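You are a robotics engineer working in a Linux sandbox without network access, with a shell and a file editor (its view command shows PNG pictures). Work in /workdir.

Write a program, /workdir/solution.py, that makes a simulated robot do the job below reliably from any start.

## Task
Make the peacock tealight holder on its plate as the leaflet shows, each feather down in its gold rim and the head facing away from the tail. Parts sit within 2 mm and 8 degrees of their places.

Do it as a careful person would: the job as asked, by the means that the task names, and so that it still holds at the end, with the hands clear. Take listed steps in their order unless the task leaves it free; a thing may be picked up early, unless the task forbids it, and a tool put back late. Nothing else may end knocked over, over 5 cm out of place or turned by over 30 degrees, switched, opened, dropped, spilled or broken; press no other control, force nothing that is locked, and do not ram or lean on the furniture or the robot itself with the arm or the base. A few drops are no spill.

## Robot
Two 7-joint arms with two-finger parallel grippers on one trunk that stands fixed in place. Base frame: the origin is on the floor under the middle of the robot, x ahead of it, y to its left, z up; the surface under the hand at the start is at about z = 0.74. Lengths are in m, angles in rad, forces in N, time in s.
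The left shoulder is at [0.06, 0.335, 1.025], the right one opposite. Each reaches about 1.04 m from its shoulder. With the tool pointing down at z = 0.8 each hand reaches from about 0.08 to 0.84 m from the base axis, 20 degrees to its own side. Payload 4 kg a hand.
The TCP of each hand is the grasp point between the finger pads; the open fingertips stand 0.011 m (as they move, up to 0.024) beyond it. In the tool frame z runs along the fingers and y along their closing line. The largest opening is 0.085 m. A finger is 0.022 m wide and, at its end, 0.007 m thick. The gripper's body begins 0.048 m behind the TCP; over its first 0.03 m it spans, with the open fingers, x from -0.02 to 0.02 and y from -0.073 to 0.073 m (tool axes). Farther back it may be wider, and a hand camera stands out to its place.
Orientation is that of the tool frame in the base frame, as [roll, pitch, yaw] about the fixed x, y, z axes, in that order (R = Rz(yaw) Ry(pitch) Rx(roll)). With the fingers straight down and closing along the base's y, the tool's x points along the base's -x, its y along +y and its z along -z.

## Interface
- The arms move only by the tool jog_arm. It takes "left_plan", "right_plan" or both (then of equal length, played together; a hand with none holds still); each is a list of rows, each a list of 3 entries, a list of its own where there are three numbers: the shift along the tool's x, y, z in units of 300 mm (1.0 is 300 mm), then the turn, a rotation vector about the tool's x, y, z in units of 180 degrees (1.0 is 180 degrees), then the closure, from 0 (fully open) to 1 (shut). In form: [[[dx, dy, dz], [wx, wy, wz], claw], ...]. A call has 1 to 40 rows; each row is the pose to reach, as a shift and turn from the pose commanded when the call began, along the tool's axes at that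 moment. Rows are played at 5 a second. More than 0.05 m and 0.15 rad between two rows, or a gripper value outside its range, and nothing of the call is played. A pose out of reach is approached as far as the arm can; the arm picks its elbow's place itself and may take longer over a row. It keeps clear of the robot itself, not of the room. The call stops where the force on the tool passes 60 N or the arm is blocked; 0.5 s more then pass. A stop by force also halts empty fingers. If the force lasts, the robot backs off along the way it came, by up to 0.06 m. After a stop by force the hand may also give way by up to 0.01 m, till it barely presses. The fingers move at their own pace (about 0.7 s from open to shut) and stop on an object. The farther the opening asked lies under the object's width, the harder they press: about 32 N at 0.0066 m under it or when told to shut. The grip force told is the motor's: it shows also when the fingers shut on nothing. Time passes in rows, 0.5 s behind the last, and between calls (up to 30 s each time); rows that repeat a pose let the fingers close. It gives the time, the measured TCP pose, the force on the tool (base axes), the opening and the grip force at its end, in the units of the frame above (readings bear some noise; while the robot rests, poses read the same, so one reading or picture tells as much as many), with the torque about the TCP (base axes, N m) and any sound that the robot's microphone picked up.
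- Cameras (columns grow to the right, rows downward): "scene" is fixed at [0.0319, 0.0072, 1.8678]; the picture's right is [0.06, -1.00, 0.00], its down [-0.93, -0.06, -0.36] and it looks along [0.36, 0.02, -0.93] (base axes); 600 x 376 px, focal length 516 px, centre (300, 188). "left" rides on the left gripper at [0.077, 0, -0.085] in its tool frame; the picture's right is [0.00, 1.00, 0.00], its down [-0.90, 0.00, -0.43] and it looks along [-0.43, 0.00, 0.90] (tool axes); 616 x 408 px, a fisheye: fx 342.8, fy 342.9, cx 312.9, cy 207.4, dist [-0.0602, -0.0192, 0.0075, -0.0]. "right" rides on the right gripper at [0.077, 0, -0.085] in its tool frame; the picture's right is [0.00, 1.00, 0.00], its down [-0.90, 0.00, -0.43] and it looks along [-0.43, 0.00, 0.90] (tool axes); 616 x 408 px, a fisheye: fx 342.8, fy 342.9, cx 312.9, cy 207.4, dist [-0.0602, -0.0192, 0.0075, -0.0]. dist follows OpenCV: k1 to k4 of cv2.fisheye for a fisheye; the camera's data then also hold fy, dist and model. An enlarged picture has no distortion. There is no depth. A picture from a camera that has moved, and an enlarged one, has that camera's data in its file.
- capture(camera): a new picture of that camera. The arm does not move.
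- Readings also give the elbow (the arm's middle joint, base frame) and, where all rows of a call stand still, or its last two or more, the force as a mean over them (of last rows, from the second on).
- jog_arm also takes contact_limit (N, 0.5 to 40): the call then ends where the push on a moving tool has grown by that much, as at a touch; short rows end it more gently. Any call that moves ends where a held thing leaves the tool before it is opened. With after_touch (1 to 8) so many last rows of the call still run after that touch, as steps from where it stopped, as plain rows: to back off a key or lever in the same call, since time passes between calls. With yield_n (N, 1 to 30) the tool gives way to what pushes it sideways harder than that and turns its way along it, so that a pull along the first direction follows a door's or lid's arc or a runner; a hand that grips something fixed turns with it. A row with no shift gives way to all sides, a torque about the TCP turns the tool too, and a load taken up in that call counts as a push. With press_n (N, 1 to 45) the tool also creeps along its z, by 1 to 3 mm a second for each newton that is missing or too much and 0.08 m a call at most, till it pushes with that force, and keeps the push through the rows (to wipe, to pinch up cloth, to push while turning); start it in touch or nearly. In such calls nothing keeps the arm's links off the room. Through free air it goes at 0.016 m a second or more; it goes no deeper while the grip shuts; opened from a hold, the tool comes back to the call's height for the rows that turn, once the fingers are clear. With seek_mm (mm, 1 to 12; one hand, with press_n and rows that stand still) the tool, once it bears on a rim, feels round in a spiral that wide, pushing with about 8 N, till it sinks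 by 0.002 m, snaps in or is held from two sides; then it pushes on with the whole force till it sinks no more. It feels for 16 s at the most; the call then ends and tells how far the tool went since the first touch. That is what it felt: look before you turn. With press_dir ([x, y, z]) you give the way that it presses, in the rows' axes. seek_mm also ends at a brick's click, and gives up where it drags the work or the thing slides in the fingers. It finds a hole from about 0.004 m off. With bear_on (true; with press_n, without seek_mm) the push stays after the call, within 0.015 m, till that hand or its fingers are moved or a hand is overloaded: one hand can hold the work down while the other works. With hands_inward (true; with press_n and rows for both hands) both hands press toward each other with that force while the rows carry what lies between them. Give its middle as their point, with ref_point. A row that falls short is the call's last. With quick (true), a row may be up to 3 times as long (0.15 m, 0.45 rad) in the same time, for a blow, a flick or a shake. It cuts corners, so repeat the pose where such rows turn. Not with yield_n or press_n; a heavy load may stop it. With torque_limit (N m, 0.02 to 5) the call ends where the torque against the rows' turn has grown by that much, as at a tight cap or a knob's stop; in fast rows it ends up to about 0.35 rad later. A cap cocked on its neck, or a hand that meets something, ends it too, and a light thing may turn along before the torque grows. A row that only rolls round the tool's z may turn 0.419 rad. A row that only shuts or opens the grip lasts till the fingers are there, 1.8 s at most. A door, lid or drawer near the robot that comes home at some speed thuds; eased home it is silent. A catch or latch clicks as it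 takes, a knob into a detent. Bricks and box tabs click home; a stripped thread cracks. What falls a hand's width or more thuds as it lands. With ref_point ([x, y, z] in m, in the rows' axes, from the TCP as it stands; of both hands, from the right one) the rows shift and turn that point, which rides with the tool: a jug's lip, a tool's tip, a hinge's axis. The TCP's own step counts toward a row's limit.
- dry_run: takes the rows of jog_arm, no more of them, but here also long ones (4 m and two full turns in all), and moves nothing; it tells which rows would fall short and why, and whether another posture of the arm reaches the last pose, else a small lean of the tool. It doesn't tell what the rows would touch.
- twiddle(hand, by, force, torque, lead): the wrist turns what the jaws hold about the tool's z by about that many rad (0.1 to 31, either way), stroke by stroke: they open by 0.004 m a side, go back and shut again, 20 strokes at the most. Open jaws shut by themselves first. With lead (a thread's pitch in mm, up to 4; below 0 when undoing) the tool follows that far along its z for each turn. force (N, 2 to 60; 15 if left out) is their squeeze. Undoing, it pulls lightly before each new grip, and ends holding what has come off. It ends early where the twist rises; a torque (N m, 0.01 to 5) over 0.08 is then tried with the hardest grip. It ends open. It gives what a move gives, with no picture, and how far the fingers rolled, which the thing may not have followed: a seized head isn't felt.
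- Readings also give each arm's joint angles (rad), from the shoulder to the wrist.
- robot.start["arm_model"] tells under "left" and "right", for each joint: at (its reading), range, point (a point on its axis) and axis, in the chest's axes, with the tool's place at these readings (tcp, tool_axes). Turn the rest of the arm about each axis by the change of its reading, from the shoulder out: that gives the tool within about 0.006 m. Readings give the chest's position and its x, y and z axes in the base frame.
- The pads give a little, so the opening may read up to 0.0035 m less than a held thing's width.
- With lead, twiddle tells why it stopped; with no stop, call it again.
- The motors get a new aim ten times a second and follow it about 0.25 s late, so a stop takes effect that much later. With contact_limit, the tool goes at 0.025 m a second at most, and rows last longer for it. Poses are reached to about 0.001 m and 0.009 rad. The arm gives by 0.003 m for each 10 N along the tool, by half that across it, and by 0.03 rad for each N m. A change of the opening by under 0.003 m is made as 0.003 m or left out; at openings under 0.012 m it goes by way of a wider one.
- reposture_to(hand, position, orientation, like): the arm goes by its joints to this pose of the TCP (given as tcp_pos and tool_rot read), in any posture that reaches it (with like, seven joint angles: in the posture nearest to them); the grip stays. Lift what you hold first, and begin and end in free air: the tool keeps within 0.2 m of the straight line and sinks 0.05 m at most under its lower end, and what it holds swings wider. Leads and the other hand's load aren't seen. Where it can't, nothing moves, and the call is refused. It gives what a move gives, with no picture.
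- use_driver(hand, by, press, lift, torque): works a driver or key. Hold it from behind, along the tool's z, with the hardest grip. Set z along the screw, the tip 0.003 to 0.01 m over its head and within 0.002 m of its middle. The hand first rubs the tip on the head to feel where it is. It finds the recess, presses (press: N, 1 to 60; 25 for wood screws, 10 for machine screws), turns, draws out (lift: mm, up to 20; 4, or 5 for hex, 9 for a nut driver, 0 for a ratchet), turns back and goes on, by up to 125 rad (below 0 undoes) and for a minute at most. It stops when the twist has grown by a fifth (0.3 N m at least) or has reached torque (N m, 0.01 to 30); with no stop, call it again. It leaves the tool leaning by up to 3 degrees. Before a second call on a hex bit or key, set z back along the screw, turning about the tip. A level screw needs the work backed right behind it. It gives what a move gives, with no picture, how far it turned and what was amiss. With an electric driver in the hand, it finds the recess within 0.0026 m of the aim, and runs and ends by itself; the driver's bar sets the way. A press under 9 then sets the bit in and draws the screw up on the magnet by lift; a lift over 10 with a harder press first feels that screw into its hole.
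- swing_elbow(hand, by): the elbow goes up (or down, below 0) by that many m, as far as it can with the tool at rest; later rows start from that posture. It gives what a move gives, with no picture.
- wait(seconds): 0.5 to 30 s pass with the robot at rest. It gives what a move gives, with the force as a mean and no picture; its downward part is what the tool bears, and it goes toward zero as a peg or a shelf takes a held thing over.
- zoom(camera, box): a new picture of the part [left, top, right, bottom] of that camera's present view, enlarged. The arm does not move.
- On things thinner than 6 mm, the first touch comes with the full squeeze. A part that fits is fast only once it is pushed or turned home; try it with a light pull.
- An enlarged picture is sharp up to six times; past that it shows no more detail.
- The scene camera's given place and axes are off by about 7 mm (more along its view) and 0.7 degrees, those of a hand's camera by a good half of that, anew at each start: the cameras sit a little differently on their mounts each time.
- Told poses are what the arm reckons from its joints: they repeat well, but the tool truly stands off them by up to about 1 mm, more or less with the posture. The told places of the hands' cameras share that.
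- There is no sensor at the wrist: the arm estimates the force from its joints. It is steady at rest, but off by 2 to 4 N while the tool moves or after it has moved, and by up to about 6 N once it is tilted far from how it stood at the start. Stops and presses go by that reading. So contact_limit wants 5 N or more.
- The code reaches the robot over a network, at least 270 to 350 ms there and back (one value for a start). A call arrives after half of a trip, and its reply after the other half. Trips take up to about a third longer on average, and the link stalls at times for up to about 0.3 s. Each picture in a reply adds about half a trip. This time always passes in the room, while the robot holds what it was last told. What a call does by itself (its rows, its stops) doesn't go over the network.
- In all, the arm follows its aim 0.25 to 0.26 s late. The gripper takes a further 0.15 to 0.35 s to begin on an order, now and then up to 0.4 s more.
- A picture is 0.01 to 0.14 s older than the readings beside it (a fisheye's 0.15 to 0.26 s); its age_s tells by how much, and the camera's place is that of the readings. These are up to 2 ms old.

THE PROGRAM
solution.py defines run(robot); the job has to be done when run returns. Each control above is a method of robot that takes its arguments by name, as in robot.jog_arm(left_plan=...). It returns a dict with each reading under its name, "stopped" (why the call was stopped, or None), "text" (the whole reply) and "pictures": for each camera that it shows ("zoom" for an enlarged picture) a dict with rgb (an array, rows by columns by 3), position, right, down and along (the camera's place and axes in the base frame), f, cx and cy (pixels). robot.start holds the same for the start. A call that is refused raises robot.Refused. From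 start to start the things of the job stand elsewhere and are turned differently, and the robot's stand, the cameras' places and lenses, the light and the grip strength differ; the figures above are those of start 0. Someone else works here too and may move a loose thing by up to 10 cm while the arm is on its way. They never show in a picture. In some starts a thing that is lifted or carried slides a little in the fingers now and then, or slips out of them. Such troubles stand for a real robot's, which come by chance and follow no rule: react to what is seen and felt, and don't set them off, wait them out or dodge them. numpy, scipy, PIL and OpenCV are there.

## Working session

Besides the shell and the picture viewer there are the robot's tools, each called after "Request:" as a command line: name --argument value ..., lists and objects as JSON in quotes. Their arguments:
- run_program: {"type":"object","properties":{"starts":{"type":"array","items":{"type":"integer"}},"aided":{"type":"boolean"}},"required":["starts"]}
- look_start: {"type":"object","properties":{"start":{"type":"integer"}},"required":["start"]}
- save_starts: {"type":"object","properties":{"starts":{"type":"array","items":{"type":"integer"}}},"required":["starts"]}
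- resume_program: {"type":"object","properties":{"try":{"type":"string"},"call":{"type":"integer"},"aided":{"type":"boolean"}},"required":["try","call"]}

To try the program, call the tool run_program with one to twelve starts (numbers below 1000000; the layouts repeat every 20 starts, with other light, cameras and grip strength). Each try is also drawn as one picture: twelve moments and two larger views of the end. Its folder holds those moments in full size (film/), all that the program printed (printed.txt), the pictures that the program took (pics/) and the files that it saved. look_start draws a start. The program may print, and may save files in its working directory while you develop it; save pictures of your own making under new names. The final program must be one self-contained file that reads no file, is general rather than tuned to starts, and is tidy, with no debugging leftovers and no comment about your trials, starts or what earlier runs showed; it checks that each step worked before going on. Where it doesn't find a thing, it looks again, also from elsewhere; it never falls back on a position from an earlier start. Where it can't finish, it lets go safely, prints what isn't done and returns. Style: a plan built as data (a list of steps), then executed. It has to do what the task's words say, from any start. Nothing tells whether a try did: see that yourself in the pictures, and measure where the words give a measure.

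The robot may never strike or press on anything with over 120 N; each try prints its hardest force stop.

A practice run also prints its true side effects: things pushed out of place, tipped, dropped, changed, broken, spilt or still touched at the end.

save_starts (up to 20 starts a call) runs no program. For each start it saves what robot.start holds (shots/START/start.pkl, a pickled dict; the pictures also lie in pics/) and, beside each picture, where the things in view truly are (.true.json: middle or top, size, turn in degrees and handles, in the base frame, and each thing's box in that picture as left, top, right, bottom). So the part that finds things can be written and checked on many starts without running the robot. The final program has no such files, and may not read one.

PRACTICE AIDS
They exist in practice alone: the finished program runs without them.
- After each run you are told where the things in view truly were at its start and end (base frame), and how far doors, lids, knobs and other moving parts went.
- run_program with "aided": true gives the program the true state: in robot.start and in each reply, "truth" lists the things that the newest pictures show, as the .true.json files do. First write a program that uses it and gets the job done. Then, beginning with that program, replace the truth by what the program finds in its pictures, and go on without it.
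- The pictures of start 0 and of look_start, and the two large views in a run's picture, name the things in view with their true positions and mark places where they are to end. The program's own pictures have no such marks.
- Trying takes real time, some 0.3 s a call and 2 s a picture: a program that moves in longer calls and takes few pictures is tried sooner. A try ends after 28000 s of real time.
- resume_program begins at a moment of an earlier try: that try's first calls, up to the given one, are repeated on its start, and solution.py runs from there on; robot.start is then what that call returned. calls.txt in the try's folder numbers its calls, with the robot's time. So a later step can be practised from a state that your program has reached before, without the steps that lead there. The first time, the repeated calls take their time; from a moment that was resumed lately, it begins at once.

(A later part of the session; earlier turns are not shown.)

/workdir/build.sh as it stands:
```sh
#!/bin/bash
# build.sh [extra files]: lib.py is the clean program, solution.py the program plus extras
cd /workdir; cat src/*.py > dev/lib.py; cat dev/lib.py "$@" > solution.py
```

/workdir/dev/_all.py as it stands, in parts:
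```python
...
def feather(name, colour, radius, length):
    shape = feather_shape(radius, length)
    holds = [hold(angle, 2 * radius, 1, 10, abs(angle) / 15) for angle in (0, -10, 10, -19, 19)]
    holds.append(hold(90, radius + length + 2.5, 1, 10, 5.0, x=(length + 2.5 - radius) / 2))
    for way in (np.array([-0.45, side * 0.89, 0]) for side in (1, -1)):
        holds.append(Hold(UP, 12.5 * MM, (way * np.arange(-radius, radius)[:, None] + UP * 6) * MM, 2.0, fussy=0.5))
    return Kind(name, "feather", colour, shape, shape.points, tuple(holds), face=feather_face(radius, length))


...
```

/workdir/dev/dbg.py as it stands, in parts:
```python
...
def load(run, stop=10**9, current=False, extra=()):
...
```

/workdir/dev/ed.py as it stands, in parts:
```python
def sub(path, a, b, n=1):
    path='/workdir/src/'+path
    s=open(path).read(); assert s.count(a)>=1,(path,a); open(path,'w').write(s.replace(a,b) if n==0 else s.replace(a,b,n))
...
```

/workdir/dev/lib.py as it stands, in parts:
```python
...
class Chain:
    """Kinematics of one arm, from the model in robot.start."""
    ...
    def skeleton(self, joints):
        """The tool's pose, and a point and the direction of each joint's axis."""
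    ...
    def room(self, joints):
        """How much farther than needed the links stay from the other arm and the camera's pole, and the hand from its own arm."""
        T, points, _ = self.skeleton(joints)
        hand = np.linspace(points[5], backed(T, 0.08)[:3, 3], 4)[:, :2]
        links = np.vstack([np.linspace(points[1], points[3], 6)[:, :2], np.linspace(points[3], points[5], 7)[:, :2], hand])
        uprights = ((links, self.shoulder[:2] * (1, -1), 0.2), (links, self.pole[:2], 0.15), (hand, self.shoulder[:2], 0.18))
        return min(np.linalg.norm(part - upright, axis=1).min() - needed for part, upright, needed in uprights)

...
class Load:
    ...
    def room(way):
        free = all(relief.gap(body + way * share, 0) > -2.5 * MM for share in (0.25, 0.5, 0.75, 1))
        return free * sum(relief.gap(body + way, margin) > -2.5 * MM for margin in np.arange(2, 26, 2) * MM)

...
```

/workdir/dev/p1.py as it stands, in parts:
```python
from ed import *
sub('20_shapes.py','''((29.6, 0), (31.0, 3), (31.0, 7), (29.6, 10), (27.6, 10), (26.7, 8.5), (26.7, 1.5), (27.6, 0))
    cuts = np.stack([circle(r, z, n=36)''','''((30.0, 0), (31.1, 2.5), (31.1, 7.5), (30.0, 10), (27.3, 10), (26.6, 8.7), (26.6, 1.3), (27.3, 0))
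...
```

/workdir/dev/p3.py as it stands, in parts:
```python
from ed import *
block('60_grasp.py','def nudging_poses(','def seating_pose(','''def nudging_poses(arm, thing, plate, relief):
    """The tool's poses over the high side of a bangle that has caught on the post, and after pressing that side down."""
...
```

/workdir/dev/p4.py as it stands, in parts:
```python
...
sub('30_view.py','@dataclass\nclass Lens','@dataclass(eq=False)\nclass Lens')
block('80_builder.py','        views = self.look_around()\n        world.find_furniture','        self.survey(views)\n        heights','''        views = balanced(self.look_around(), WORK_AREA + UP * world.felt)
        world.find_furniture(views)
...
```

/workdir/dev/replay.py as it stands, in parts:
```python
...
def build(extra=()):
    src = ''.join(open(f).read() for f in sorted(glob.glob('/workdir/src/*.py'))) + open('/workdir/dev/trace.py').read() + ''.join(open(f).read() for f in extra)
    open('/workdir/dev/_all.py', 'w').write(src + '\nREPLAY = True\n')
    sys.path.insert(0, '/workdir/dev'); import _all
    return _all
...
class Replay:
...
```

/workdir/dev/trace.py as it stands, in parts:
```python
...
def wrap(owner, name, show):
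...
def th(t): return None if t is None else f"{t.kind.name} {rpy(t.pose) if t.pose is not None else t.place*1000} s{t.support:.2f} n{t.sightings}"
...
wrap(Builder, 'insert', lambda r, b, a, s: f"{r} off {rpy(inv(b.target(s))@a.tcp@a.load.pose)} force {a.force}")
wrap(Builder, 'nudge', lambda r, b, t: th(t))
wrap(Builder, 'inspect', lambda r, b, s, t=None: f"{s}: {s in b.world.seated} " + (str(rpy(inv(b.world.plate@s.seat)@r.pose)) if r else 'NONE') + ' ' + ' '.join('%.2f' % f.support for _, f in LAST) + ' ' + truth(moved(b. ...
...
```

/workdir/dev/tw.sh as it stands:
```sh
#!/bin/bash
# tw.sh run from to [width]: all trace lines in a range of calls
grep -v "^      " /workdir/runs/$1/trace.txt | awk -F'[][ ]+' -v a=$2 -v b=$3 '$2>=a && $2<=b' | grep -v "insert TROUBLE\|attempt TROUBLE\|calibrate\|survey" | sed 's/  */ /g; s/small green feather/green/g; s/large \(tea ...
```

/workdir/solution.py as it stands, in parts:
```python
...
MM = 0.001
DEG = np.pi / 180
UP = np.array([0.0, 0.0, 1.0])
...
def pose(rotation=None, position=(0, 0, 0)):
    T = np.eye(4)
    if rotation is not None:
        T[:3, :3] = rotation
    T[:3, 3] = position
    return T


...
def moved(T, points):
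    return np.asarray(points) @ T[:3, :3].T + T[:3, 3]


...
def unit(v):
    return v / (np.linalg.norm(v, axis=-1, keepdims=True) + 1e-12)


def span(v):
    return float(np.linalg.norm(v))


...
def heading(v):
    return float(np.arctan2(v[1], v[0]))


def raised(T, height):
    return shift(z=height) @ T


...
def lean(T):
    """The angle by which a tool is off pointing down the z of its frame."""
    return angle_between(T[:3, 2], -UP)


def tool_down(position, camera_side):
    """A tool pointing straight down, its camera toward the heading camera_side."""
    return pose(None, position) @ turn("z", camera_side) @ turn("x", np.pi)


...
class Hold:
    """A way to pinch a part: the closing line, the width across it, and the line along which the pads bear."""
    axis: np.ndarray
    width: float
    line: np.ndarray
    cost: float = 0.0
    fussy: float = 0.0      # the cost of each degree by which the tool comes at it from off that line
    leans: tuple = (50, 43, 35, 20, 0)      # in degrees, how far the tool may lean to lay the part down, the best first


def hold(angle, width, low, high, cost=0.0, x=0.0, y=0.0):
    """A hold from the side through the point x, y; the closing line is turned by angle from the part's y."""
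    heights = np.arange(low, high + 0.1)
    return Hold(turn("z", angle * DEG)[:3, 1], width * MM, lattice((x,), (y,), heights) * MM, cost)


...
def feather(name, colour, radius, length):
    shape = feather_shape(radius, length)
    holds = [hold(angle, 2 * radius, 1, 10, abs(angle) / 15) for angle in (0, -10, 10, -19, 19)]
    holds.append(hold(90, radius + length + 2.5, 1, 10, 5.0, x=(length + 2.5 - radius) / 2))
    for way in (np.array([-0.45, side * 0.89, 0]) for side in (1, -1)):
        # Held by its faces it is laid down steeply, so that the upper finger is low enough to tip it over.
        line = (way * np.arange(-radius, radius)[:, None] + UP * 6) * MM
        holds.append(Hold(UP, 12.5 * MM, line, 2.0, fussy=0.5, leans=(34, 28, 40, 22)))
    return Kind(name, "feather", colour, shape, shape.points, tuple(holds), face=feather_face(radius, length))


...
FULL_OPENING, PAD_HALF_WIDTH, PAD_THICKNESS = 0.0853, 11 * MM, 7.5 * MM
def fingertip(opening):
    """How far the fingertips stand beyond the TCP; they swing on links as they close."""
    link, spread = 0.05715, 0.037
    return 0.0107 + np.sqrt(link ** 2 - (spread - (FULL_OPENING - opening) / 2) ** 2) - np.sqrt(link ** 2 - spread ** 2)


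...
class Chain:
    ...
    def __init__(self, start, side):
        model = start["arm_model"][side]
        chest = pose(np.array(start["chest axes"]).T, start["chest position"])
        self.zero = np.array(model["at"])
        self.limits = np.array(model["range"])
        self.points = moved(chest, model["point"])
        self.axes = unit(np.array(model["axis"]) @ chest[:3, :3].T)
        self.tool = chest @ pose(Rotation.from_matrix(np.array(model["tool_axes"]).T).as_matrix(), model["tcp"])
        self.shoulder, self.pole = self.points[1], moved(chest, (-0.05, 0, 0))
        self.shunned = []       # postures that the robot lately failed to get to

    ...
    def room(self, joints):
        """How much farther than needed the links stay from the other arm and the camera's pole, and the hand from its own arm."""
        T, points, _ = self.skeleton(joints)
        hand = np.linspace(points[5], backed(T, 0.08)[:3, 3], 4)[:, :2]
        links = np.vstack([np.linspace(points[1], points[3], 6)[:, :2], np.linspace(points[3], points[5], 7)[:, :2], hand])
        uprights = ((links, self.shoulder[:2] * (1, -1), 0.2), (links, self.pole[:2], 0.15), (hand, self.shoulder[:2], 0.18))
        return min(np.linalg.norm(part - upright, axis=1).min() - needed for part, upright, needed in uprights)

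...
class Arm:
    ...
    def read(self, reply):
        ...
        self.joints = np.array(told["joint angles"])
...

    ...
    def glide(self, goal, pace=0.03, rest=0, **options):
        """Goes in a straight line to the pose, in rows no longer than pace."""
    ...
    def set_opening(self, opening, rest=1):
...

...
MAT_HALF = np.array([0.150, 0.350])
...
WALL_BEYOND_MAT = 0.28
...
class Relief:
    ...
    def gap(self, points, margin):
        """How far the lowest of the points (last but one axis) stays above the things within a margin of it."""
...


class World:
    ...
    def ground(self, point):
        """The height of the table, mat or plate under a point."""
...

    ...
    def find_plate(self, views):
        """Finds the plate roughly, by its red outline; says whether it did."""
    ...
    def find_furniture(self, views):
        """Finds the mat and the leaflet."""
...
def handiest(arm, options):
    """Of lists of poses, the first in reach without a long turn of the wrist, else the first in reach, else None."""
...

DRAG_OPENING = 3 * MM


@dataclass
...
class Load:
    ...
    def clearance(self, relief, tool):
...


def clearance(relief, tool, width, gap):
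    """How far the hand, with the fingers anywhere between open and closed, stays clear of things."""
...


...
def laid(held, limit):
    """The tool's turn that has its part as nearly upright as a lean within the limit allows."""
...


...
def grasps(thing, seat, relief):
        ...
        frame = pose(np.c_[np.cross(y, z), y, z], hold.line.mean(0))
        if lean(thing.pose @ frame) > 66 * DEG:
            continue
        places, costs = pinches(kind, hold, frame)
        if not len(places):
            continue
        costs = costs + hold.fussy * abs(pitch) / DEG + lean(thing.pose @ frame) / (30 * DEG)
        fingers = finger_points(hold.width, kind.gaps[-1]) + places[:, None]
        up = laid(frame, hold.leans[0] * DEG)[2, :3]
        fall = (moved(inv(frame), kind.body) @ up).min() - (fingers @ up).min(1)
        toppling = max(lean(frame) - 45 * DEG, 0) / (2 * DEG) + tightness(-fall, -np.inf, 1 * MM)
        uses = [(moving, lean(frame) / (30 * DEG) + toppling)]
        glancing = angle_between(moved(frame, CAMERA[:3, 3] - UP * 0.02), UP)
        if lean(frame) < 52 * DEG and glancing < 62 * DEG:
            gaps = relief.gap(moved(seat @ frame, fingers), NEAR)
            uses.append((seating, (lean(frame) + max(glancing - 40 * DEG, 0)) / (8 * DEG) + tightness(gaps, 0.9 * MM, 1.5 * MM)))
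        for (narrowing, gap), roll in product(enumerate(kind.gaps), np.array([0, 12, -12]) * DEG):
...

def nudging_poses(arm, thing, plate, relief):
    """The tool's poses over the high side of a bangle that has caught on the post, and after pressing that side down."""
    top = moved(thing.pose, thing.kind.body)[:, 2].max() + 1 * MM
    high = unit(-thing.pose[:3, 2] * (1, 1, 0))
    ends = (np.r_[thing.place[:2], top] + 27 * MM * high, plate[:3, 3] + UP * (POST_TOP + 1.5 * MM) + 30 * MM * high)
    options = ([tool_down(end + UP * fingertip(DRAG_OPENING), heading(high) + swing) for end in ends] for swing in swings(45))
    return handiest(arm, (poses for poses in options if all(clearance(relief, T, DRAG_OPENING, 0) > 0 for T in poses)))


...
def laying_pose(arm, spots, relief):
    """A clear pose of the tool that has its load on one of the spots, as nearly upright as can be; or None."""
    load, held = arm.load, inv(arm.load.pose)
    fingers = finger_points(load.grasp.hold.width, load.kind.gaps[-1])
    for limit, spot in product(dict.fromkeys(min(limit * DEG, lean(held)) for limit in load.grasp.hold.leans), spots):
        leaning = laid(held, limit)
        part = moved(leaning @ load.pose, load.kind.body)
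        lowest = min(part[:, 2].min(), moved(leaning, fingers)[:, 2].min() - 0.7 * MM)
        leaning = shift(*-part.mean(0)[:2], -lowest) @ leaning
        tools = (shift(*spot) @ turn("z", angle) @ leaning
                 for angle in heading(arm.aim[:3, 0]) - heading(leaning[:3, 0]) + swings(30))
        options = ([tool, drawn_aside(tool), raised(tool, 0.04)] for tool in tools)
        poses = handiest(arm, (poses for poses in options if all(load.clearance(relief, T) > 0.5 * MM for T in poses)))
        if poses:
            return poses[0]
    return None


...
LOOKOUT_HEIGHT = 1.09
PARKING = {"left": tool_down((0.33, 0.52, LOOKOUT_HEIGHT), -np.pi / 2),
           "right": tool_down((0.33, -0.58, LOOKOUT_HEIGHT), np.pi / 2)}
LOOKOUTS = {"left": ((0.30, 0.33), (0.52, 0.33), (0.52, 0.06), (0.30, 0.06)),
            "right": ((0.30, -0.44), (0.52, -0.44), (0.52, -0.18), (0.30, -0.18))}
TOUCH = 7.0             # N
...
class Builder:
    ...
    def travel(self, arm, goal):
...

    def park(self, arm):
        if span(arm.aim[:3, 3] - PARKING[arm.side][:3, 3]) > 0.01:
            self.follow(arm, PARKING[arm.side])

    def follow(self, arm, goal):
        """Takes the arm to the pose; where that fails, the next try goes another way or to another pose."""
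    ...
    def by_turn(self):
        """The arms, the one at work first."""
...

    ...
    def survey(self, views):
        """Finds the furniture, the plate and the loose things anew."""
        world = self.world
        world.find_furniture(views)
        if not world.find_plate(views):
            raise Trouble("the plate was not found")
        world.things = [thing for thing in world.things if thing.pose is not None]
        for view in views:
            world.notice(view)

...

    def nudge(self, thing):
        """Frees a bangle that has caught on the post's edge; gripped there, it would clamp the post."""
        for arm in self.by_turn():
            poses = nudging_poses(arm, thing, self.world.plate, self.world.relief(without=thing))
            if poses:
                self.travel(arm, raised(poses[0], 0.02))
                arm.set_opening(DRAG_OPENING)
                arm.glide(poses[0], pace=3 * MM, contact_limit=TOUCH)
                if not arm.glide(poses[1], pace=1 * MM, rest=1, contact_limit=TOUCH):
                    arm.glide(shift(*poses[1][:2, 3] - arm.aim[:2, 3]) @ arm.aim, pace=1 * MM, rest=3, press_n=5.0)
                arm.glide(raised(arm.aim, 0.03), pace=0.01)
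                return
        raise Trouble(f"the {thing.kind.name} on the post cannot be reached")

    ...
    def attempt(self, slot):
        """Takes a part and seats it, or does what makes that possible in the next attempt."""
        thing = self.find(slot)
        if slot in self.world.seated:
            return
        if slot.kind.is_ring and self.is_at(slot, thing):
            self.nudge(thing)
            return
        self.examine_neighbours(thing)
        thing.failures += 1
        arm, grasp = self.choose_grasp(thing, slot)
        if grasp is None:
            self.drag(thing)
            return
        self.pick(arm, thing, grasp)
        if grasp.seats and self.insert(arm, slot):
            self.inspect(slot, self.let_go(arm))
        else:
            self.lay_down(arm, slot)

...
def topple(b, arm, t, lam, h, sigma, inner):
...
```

```bash
cd /workdir/dev; ./tw.sh 025_start2 256 270 260; echo; ./tw.sh 025_start6 211 225 260; cat lg.py; python lg.py 025_start2 257 265; python lg.py 025_start6 212 219
```

```text
[ 258 722] ex right green [ 433.7 -222.5 750.6 0. 0. 47.3] s1.00 n1 mid [ 436.2 -219.8 756.2] TRUE small green [ 436. -220. 757.] yaw-133 tilt0 
[ 258 722] EXP tilt 0 [ 436.2 -219.8 756.2]
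[ 258 722] choose_grasp right w16 gap3.5 lean120 cost53.1 [-16.4 8. -11.6 12. 60. -10. ] tool [ 428.5 -240. 774. -168. -60. 57.3] 
[ 258 722] route right 4 legs 
[ 261 743] STOPPED reposture_to stopped (right hand): the arm was blocked (upper arm on something outside); the commanded pose is now the measured one
[ 262 745] pick TROUBLE the right arm was stopped on its way: stopped (right hand): the arm was blocked (upper arm on something outside); the commanded pose is now the measured one
[ 262 745] EXP trouble the right arm was stopped on its way: stopped (right hand): the arm was blocked (upper arm on something outside); the commanded pose is now the measured one
[ 268 756] ex right green [ 434. -221.9 750.6 0. -0. 47.2] s1.00 n1 mid [ 436.5 -219.2 755.6] TRUE small green [ 436. -220. 757.] yaw-133 tilt0 
[ 268 756] EXP tilt 0 [ 436.5 -219.2 755.6]
[ 268 756] choose_grasp right w16 gap3.5 lean120 cost53.7 [-14.9 10.5 -11.6 12. 60. -19. ] tool [ 431.5 -239.9 774. -168. -60. 66.2] 

[ 213 553] ex right green [ 430.4 -158.9 751.1 -0. 0. 57.9] s0.99 n1 mid [ 432.4 -155.7 756.2] TRUE candle cup [ 492. -152. 761.] yaw81 tilt0 
[ 213 553] EXP tilt 0 [ 432.4 -155.7 756.2]
[ 213 553] choose_grasp right w16 gap3.5 lean120 cost53.1 [-16.4 8. -11.6 12. 60. -10. ] tool [ 428.5 -177. 774.4 -168. -60. 67.9] 
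[ 213 553] route right 4 legs 
[ 216 575] STOPPED reposture_to stopped (right hand): the arm was blocked (upper arm on something outside); the commanded pose is now the measured one
[ 217 576] pick TROUBLE the right arm was stopped on its way: stopped (right hand): the arm was blocked (upper arm on something outside); the commanded pose is now the measured one
[ 217 576] EXP trouble the right arm was stopped on its way: stopped (right hand): the arm was blocked (upper arm on something outside); the commanded pose is now the measured one
[ 223 587] ex right green [ 430. -159.1 751.1 0. -0. 58. ] s1.00 n1 mid [ 431.9 -155.9 755.4] TRUE candle cup [ 492. -152. 761.] yaw81 tilt0 
[ 223 587] EXP tilt 0 [ 431.9 -155.9 755.4]
[ 223 587] choose_grasp right w16 gap3.5 lean120 cost53.7 [-14.9 10.5 -11.6 12. 60. -19. ] tool [ 430.9 -177.3 774.4 -168. -60. 77. ] 
"""lg.py run from to [word]: calls with the readings of the arm at work and the truth of a named thing"""
import sys; from replay import *
np.set_printoptions(precision=1,suppress=True,linewidth=200)
L=Replay(sys.argv[1]).log; side='right'
for i in range(int(sys.argv[2]),int(sys.argv[3])):
    n,k,r=L[i]
    side=k.get('hand') or k.get('camera') or ('left' if 'left_plan' in k else 'right')
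    if isinstance(r,str): print(i,n,'REFUSED'); continue
    if side+'_tcp_pos' not in r: continue
    rows=k.get(side+'_plan'); ts=r.get('truth') or []; ts=ts['things'] if isinstance(ts,dict) else ts
    p=np.array(r[side+'_tcp_pos'])
    t=min([t for t in ts if len(sys.argv)>4 and sys.argv[4] in t['name']],key=lambda t:np.linalg.norm(t['centre']-p),default=None)
    print(i,n[:4],side[0],f'{len(rows)}r o{(1-rows[-1][2])*85.3:.1f}' if rows else '',p*1e3,'w%.1f'%(r[side+'_gripper_width']*1e3),'g',r.get(side+'_gripper_force'),r[side+'_wrist_force'],(r['stopped'] or '')[:45],t and (np.array(t['centre'])*1e3,t['tilt'],t['yaw']) or '')
258 repo r  [ 462.2 -256.2  853.3] w85.3 g 0.1 [-0.5, 0.5, 0.8]  
259 repo r  [ 441.6 -259.4  843.1] w85.3 g 0.1 [0.1, 2.5, -0.1]  
260 repo r  [ 422.9 -256.3  833.6] w85.3 g 0.1 [0.6, 2.6, -2.6] stopped (right hand): the arm was blocked (up 
261 swin r  [ 422.7 -256.5  833.7] w85.3 g 0.0 [0.7, 1.6, -1.6]  
262 repo r  [ 450.3 -250.4  845.3] w85.3 g 0.0 [0.1, 0.5, 0.8]  
263 repo r  [ 479.8 -243.4  856.6] w85.3 g 0.1 [-1.2, 0.1, -0.3]  
213 repo r  [ 463.4 -183.6  854.4] w84.8 g 0.1 [1.2, -1.5, 0.2]  
214 repo r  [ 443.9 -191.6  843.4] w84.8 g 0.0 [2.3, -1.9, -0.3]  
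215 repo r  [ 425.2 -188.4  833.8] w84.8 g 0.2 [3.0, -2.6, 0.1] stopped (right hand): the arm was blocked (up 
216 swin r  [ 425.3 -188.2  834. ] w84.8 g 0.0 [2.8, -2.3, -1.1]  
217 repo r  [ 451.1 -180.   845.9] w84.8 g 0.0 [-0.7, -1.6, 1.2]  
218 repo r  [ 477.2 -173.   856.3] w84.8 g 0.1 [1.6, 0.7, 0.8]  
```

```bash
cd /workdir/dev; cat > q1.py <<'EOF'
from rec import *
np.set_printoptions(precision=3,suppress=True,linewidth=200)
M=build()
for run,idx in (('025_start2',(258,259,260,261)),('025_start6',(214,215))):
    R=Replay(run); L=R.log
    ch=M.Chain(R.start,'right') if hasattr(R,'start') else None
    for i in idx:
        n,k,r=L[i]
        q=np.array(r['right_joint angles'])
        print(i,n,k.get('like') and np.array(k['like']),q,r['right_elbow'],r['right_tool_rot'])
        if ch:
            T,p,a=ch.skeleton(q); print(p[[1,3,5]], ch.room(q))
EOF
python q1.py; grep -h survey ../runs/025_start2/trace.txt | cut -c1-250; grep -h survey ../runs/025_start6/trace.txt | cut -c1-250; grep -l "outside" ../runs/*/trace.txt
```

```text
258 reposture_to [-0.3  0.7 -0.2  1.8 -0.5  1.  -0.3] [-0.3  0.7 -0.2  1.8 -0.5  1.  -0.3] [0.302, -0.4122, 1.359] [-2.834, 0.457, -0.679]
[[ 0.1 -0.3  1. ]
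 [ 0.3 -0.4  1.4]
 [ 0.5 -0.4  1.1]] 0.20227001129672648
259 reposture_to [-0.7  0.8 -0.4  2.  -0.7  0.8  1.1] [-0.7  0.8 -0.4  2.  -0.7  0.8  1.1] [0.2809, -0.5261, 1.3241] [-2.33, -0.171, 0.133]
[[ 0.1 -0.3  1. ]
 [ 0.3 -0.5  1.3]
 [ 0.4 -0.5  1.1]] 0.20072452972097884
260 reposture_to [-1.1  1.  -0.7  2.2 -0.9  0.5  2.6] [-1.   1.  -0.6  2.2 -0.9  0.6  2.5] [0.2411, -0.623, 1.2672] [-2.773, -0.983, 0.857]
[[ 0.1 -0.3  1. ]
 [ 0.2 -0.6  1.3]
 [ 0.3 -0.5  1. ]] 0.14823482147238964
261 swing_elbow None [-0.7  0.9 -0.2  2.2 -1.2  0.9  2.7] [0.2971, -0.539, 1.3029] [-2.773, -0.983, 0.857]
[[ 0.1 -0.3  1. ]
 [ 0.3 -0.5  1.3]
 [ 0.3 -0.5  1. ]] 0.14773901143870577
214 reposture_to [-0.5  0.8 -0.4  1.9 -0.6  0.9  1.1] [-0.5  0.8 -0.4  1.9 -0.6  0.8  1.1] [0.3201, -0.4809, 1.319] [-2.335, -0.178, 0.314]
[[ 0.1 -0.3  1. ]
 [ 0.3 -0.5  1.3]
 [ 0.5 -0.4  1.1]] 0.20146474425105018
215 reposture_to [-0.9  1.  -0.7  2.2 -0.9  0.6  2.5] [-0.8  1.  -0.6  2.1 -0.9  0.6  2.3] [0.3019, -0.575, 1.2669] [-2.682, -0.935, 0.951]
[[ 0.1 -0.3  1. ]
 [ 0.3 -0.6  1.3]
 [ 0.4 -0.4  1. ]] 0.17302369023721476
[  20     78] survey plate [488. -28. 763.   0.   0.   4.] mat [492.4 -29.3 751.   -0.    0.    0.1] leaflet [675.5 -92.3 740.    0.    0.   -3.9] grey [array([155., 148., 127.]), array([164., 159., 133.])]
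[  20     63] survey plate [488.  24. 763.   0.   0.   0.] mat [488.8  24.4 751.   -0.   -0.    0.3] leaflet [685.  -33.1 740.   -0.   -0.    4.5] grey [array([158., 149., 125.]), array([176., 164., 138.])]
../runs/025_start2/trace.txt
../runs/025_start6/trace.txt
```

```bash
cd /workdir; ls shots | head -30; python - <<'EOF'
import json,glob,os
import numpy as np
for s in sorted(os.listdir('shots'),key=int):
    f=glob.glob(f'shots/{s}/**/*scene*.true.json',recursive=True)
    if not f: continue
    d=json.load(open(f[0])); ts=d['things'] if isinstance(d,dict) else d
    print(s,[(t['name'][:14],np.round(t['centre'],3).tolist(),t['yaw']) for t in ts if any(w in t['name'] for w in('mat','leaflet','plate'))])
EOF
grep -h "survey plate" runs/*/trace.txt | sed 's/.*mat \(\[[^]]*\]\).*/\1/' | sort -u | head -40
```

```text
0
1
10
11
12
13
14
15
16
17
18
19
2
3
4
5
6
7
8
9
0 [('peacock plate', [0.412, 0.025, 0.772], -90.0)]
1 [('peacock plate', [0.413, -0.175, 0.772], -90.0)]
2 [('peacock plate', [0.513, -0.025, 0.772], -90.0)]
3 [('peacock plate', [0.513, -0.075, 0.772], -90.0)]
4 [('peacock plate', [0.463, -0.075, 0.772], -90.0)]
5 [('peacock plate', [0.513, -0.125, 0.772], -90.0)]
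6 [('peacock plate', [0.513, 0.025, 0.772], -90.0)]
7 [('peacock plate', [0.513, -0.025, 0.772], -90.0)]
8 [('peacock plate', [0.513, -0.125, 0.772], -90.0)]
9 [('peacock plate', [0.462, 0.025, 0.772], -90.0)]
10 [('peacock plate', [0.513, -0.025, 0.772], -90.0)]
11 [('peacock plate', [0.463, -0.075, 0.772], -90.0)]
12 [('peacock plate', [0.413, -0.175, 0.772], -90.0)]
13 [('peacock plate', [0.463, -0.075, 0.772], -90.0)]
14 [('peacock plate', [0.513, -0.125, 0.772], -90.0)]
15 [('peacock plate', [0.413, -0.175, 0.772], -90.0)]
16 [('peacock plate', [0.579, -0.177, 0.772], 94.0)]
17 [('peacock plate', [0.463, -0.125, 0.772], -90.0)]
18 [('peacock plate', [0.463, -0.075, 0.772], -90.0)]
19 [('peacock plate', [0.513, -0.125, 0.772], -90.0)]
[ 392.8 -177.4  751.    -0.    -0.    -0.2]
[ 392.8 -177.4  751.    -0.    -0.    -0.3]
[ 392.9 -177.2  751.    -0.     0.    -0.3]
[ 392.9 -177.4  751.    -0.    -0.    -0.3]
[ 393.1 -177.5  751.    -0.    -0.    -0.2]
[ 393.2 -174.1  751.3   -0.    -0.    -0. ]
[ 393.2 -176.6  751.    -0.    -0.    -0.2]
[ 393.5 -173.9  751.3   -0.    -0.    -0. ]
[ 393.5 -174.   751.3   -0.    -0.    -0. ]
[ 393.5 -174.1  751.3   -0.    -0.    -0. ]
[ 393.5 -174.1  751.3   -0.    -0.    -0.1]
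[ 393.5 -174.4  751.3   -0.    -0.    -0.2]
[ 393.6 -173.9  751.3   -0.    -0.    -0. ]
[ 393.6 -174.   751.3   -0.    -0.    -0. ]
[ 393.6 -174.1  751.3   -0.    -0.    -0. ]
[ 393.6 -174.1  751.3   -0.    -0.    -0.1]
[ 393.7 -174.   751.3   -0.    -0.     0. ]
[ 393.7 -174.   751.3   -0.    -0.    -0. ]
[ 393.7 -174.1  751.3   -0.    -0.    -0. ]
[ 393.7 -174.2  751.3    0.    -0.    -0.1]
[ 393.8 -174.   751.3   -0.    -0.     0. ]
[ 393.9 -173.9  751.3   -0.    -0.    -0.1]
[ 393.9 -174.   751.3   -0.    -0.    -0. ]
[ 393.9 -174.1  751.3   -0.    -0.    -0. ]
[ 394.  -174.2  751.3   -0.    -0.    -0.1]
[ 395.5 -174.   751.    -0.    -0.    -0. ]
[ 395.6 -172.4  751.    -0.    -0.     0.2]
[ 396.1 -174.   751.    -0.    -0.     0.1]
[ 495.  -118.4  751.     0.    -0.     0.2]
[ 495.1 -118.4  751.     0.     0.     0.2]
[ 495.4 -118.5  751.     0.    -0.     0. ]
[ 495.4 -118.6  751.     0.     0.     0. ]
[ 495.6 -118.4  751.     0.    -0.     0.2]
[ 542.3 -176.2  751.     0.    -0.    -0.6]
[ 542.3 -176.2  751.    -0.    -0.    -0.5]
[ 542.6 -176.1  751.    -0.    -0.    -0.5]
[394.1  26.1 751.    0.    0.    0.5]
[394.1  26.2 751.    0.    0.    0.5]
[394.1  26.4 751.    0.   -0.    0.5]
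[394.2  25.9 751.    0.   -0.    0.5]
```

```bash
cd /workdir; ls runs/025_start6 runs/025_start6/film | head -40; ls *.png start0 start0/pics
```

```text
runs/025_start6:
calls.txt
film
film.png
log.pkl
pics
printed.txt
solution.py
trace.txt

runs/025_start6/film:
00_0s.png
01_60s.png
02_131s.png
03_182s.png
04_272s.png
05_395s.png
06_545s.png
07_754s.png
08_1032s.png
09_1208s.png
10_1419s.png
11_1623s.png
start0:
pics

start0/pics:
000_left.json
000_left.png
000_right.json
000_right.png
000_scene.json
000_scene.pngls: cannot access '*.png': No such file or directory
```

View /workdir/runs/025_start6/film/11_1623s.png

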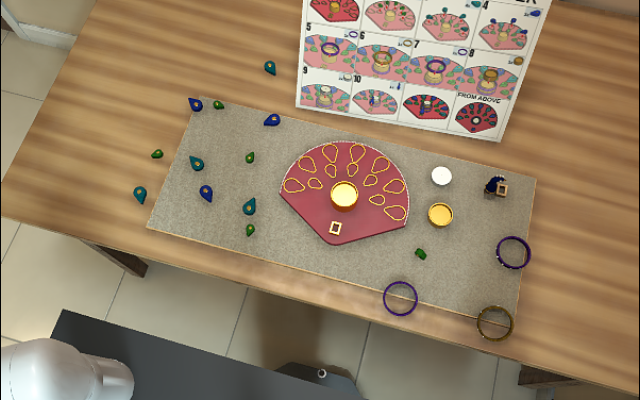

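View /workdir/start0/pics/000_scene.png

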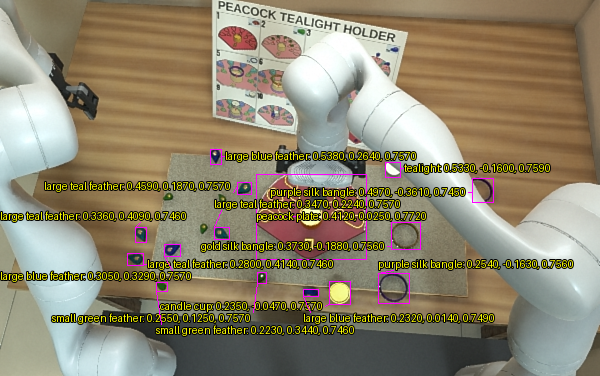

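```bash
cd /workdir/dev; cat ed.py; cat > e1.py <<'EOF'
from ed import *
sub('20_shapes', '''    leans: tuple = (50, 43, 35, 20, 0)      # in degrees, how far the tool may lean to lay the part down, the best first
''', '')
sub('20_shapes', '''        # Held by its faces it is laid down steeply, so that the upper finger is low enough to tip it over.
''', '')
sub('20_shapes', '''2.0, fussy=0.5, leans=(34, 28, 40, 22)))''', '''2.0, fussy=0.5))''')
sub('60_grasp', '''DRAG_OPENING = 3 * MM
''', '''DRAG_OPENING = 3 * MM
LEANS = np.array([50, 43, 35, 20, 0]) * DEG     # how far the tool may lean to lay a part down, the best first
''')
sub('60_grasp', 'laid(frame, hold.leans[0] * DEG)', 'laid(frame, LEANS[0])')
sub('60_grasp', 'dict.fromkeys(min(limit * DEG, lean(held)) for limit in load.grasp.hold.leans)', 'dict.fromkeys(np.minimum(LEANS, lean(held)))')
sub('60_grasp', '''def nudging_poses(''', '''def toppling_poses(arm, thing, world):
    """The tool's poses before and after pushing a feather from its flank onto its back; None without level felt to fall on."""
    relief, body = world.relief(without=thing), moved(thing.pose, thing.kind.body)
    way, height = unit(-thing.pose[:3, 2] * (1, 1, 0)), np.ptp(thing.kind.body[:, 1])
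    if (any(world.ground(thing.place + way * far) != world.felt for far in (-10 * MM, height + 15 * MM))
            or any(relief.gap(body + way * height * share, 0) < -2.5 * MM for share in (0.25, 0.5, 0.75, 1))):
        return None
    face = np.r_[moved(thing.pose, 2 * thing.kind.middle * UP)[:2], world.felt + height - 3 * MM + fingertip(DRAG_OPENING)]
    ends = [face + way * (far - DRAG_OPENING / 2 - PAD_THICKNESS) for far in (-3 * MM, height / 2 + 6 * MM)]
    options = ([tool_down(end, heading(way) + side) for end in ends] for side in (np.pi / 2, -np.pi / 2))
    return handiest(arm, (poses for poses in options if all(clearance(relief, T, DRAG_OPENING, 0) > 0.5 * MM for T in poses)))


def nudging_poses(''')
sub('80_builder', '''    def nudge(self, thing):''', '''    def topple(self, thing):
        """Pushes a feather that lies on its flank over, gem up; says whether there was room for that."""
        for arm in self.by_turn():
            poses = toppling_poses(arm, thing, self.world)
            if poses:
                self.travel(arm, raised(poses[0], 0.025))
                arm.set_opening(DRAG_OPENING)
                if arm.glide(poses[0], pace=4 * MM, rest=1, contact_limit=TOUCH):
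                    arm.glide(poses[1], pace=2 * MM, contact_limit=TOUCH)
                arm.glide(raised(arm.aim, 0.03), pace=0.01)
                thing.place, thing.pose = thing.place + 0.6 * (poses[1] - poses[0])[:3, 3], None
                return True
        return False

    def nudge(self, thing):''')
sub('80_builder', '''        thing.failures += 1
        arm, grasp''', '''        thing.failures += 1
        if slot.kind.form == "feather" and abs(thing.pose[2, 2]) < 0.25 and thing.failures % 2 and self.topple(thing):
            return
        arm, grasp''')
sub('80_builder', '''PARKING = {"left": tool_down((0.33, 0.52, LOOKOUT_HEIGHT), -np.pi / 2),
           "right": tool_down((0.33, -0.58, LOOKOUT_HEIGHT), np.pi / 2)}
''', '''PARKING = {"left": (0.33, 0.52), "right": (0.33, -0.58)}
''')
sub('80_builder', '''        if span(arm.aim[:3, 3] - PARKING[arm.side][:3, 3]) > 0.01:
            self.follow(arm, PARKING[arm.side])
''', '''        x, y = PARKING[arm.side]
        goal = tool_down((x, max(y, arm.chain.wall + 0.08), LOOKOUT_HEIGHT), -np.sign(y) * np.pi / 2)
        if span(arm.aim[:3, 3] - goal[:3, 3]) > 0.01:
            self.follow(arm, goal)
''')
sub('80_builder', '''        world.find_furniture(views)
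        if not world.find_plate(views):''', '''        world.find_furniture(views)
        for arm in self.arms:
            arm.chain.wall = moved(world.mat, (0, -MAT_HALF[1] - WALL_BEYOND_MAT, 0))[1]
        if not world.find_plate(views):''')
sub('40_arm', '''        self.shunned = []  ''', '''        self.wall = -0.6        # the y of the wall on the robot's right; a cautious guess until the table has been seen
        self.shunned = []  ''')
sub('40_arm', '''        """How much farther than needed the links stay from the other arm and the camera's pole, and the hand from its own arm."""''',
'''        """How much farther than needed the links stay from the wall, the other arm and the camera's pole, and the hand from its own arm."""''')
sub('40_arm', '''        return min(np.linalg.norm(part - upright, axis=1).min() - needed for part, upright, needed in uprights)''',
'''        return min(links[:, 1].min() - self.wall - 0.065,
                   *(np.linalg.norm(part - upright, axis=1).min() - needed for part, upright, needed in uprights))''')
EOF
python e1.py; cat >> trace.py <<'EOF'
EOF
python - <<'EOF'
p='/workdir/dev/trace.py'
s=open(p).read()
s=s.replace("wrap(Builder, 'nudge',","wrap(Builder, 'topple', lambda r, b, t: f\"{r} {th(t)}\")\nwrap(Builder, 'nudge',")
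open(p,'w').write(s)
EOF
cd /workdir; ./build.sh dev/trace.py; python -c "import ast;ast.parse(open('solution.py').read())"; wc -l solution.py
```

```text
def sub(path, a, b, n=1):
    path='/workdir/src/'+path
    s=open(path).read(); assert s.count(a)>=1,(path,a); open(path,'w').write(s.replace(a,b) if n==0 else s.replace(a,b,n))
def block(path, start, end, new):
    """replace from the line starting with `start` up to (not incl.) `end` (None: end of file)"""
    path='/workdir/src/'+path
    s=open(path).read(); i=s.index(start); j=len(s) if end is None else s.index(end,i+len(start)); open(path,'w').write(s[:i]+new+s[j:])
2215 solution.pyTraceback (most recent call last):
  File "/workdir/dev/e1.py", line 2, in <module>
    sub('20_shapes', '''    leans: tuple = (50, 43, 35, 20, 0)      # in degrees, how far the tool may lean to lay the part down, the best first
    ~~~^^^^^^^^^^^^^^^^^^^^^^^^^^^^^^^^^^^^^^^^^^^^^^^^^^^^^^^^^^^^^^^^^^^^^^^^^^^^^^^^^^^^^^^^^^^^^^^^^^^^^^^^^^^^^^^^^^^^^^^^^^^^^^^^^^^^^^^^^
    ''', '')
    ^^^^^^^^
  File "/workdir/dev/ed.py", line 3, in sub
    s=open(path).read(); assert s.count(a)>=1,(path,a); open(path,'w').write(s.replace(a,b) if n==0 else s.replace(a,b,n))
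      ~~~~^^^^^^
FileNotFoundError: [Errno 2] No such file or directory: '/workdir/src/20_shapes'
```

```bash
cd /workdir/dev; sed -i "s#path='/workdir/src/'+path#path='/workdir/src/'+path.removesuffix('.py')+'.py'#" ed.py; python e1.py; cd /workdir; ./build.sh dev/trace.py; python -c "import ast;ast.parse(open('solution.py').read())"; wc -l solution.py; grep -n "topple" solution.py
```

```text
2248 solution.py
1897:    def topple(self, thing):
2105:        if slot.kind.form == "feather" and abs(thing.pose[2, 2]) < 0.25 and thing.failures % 2 and self.topple(thing):
2229:wrap(Builder, 'topple', lambda r, b, t: f"{r} {th(t)}")
```

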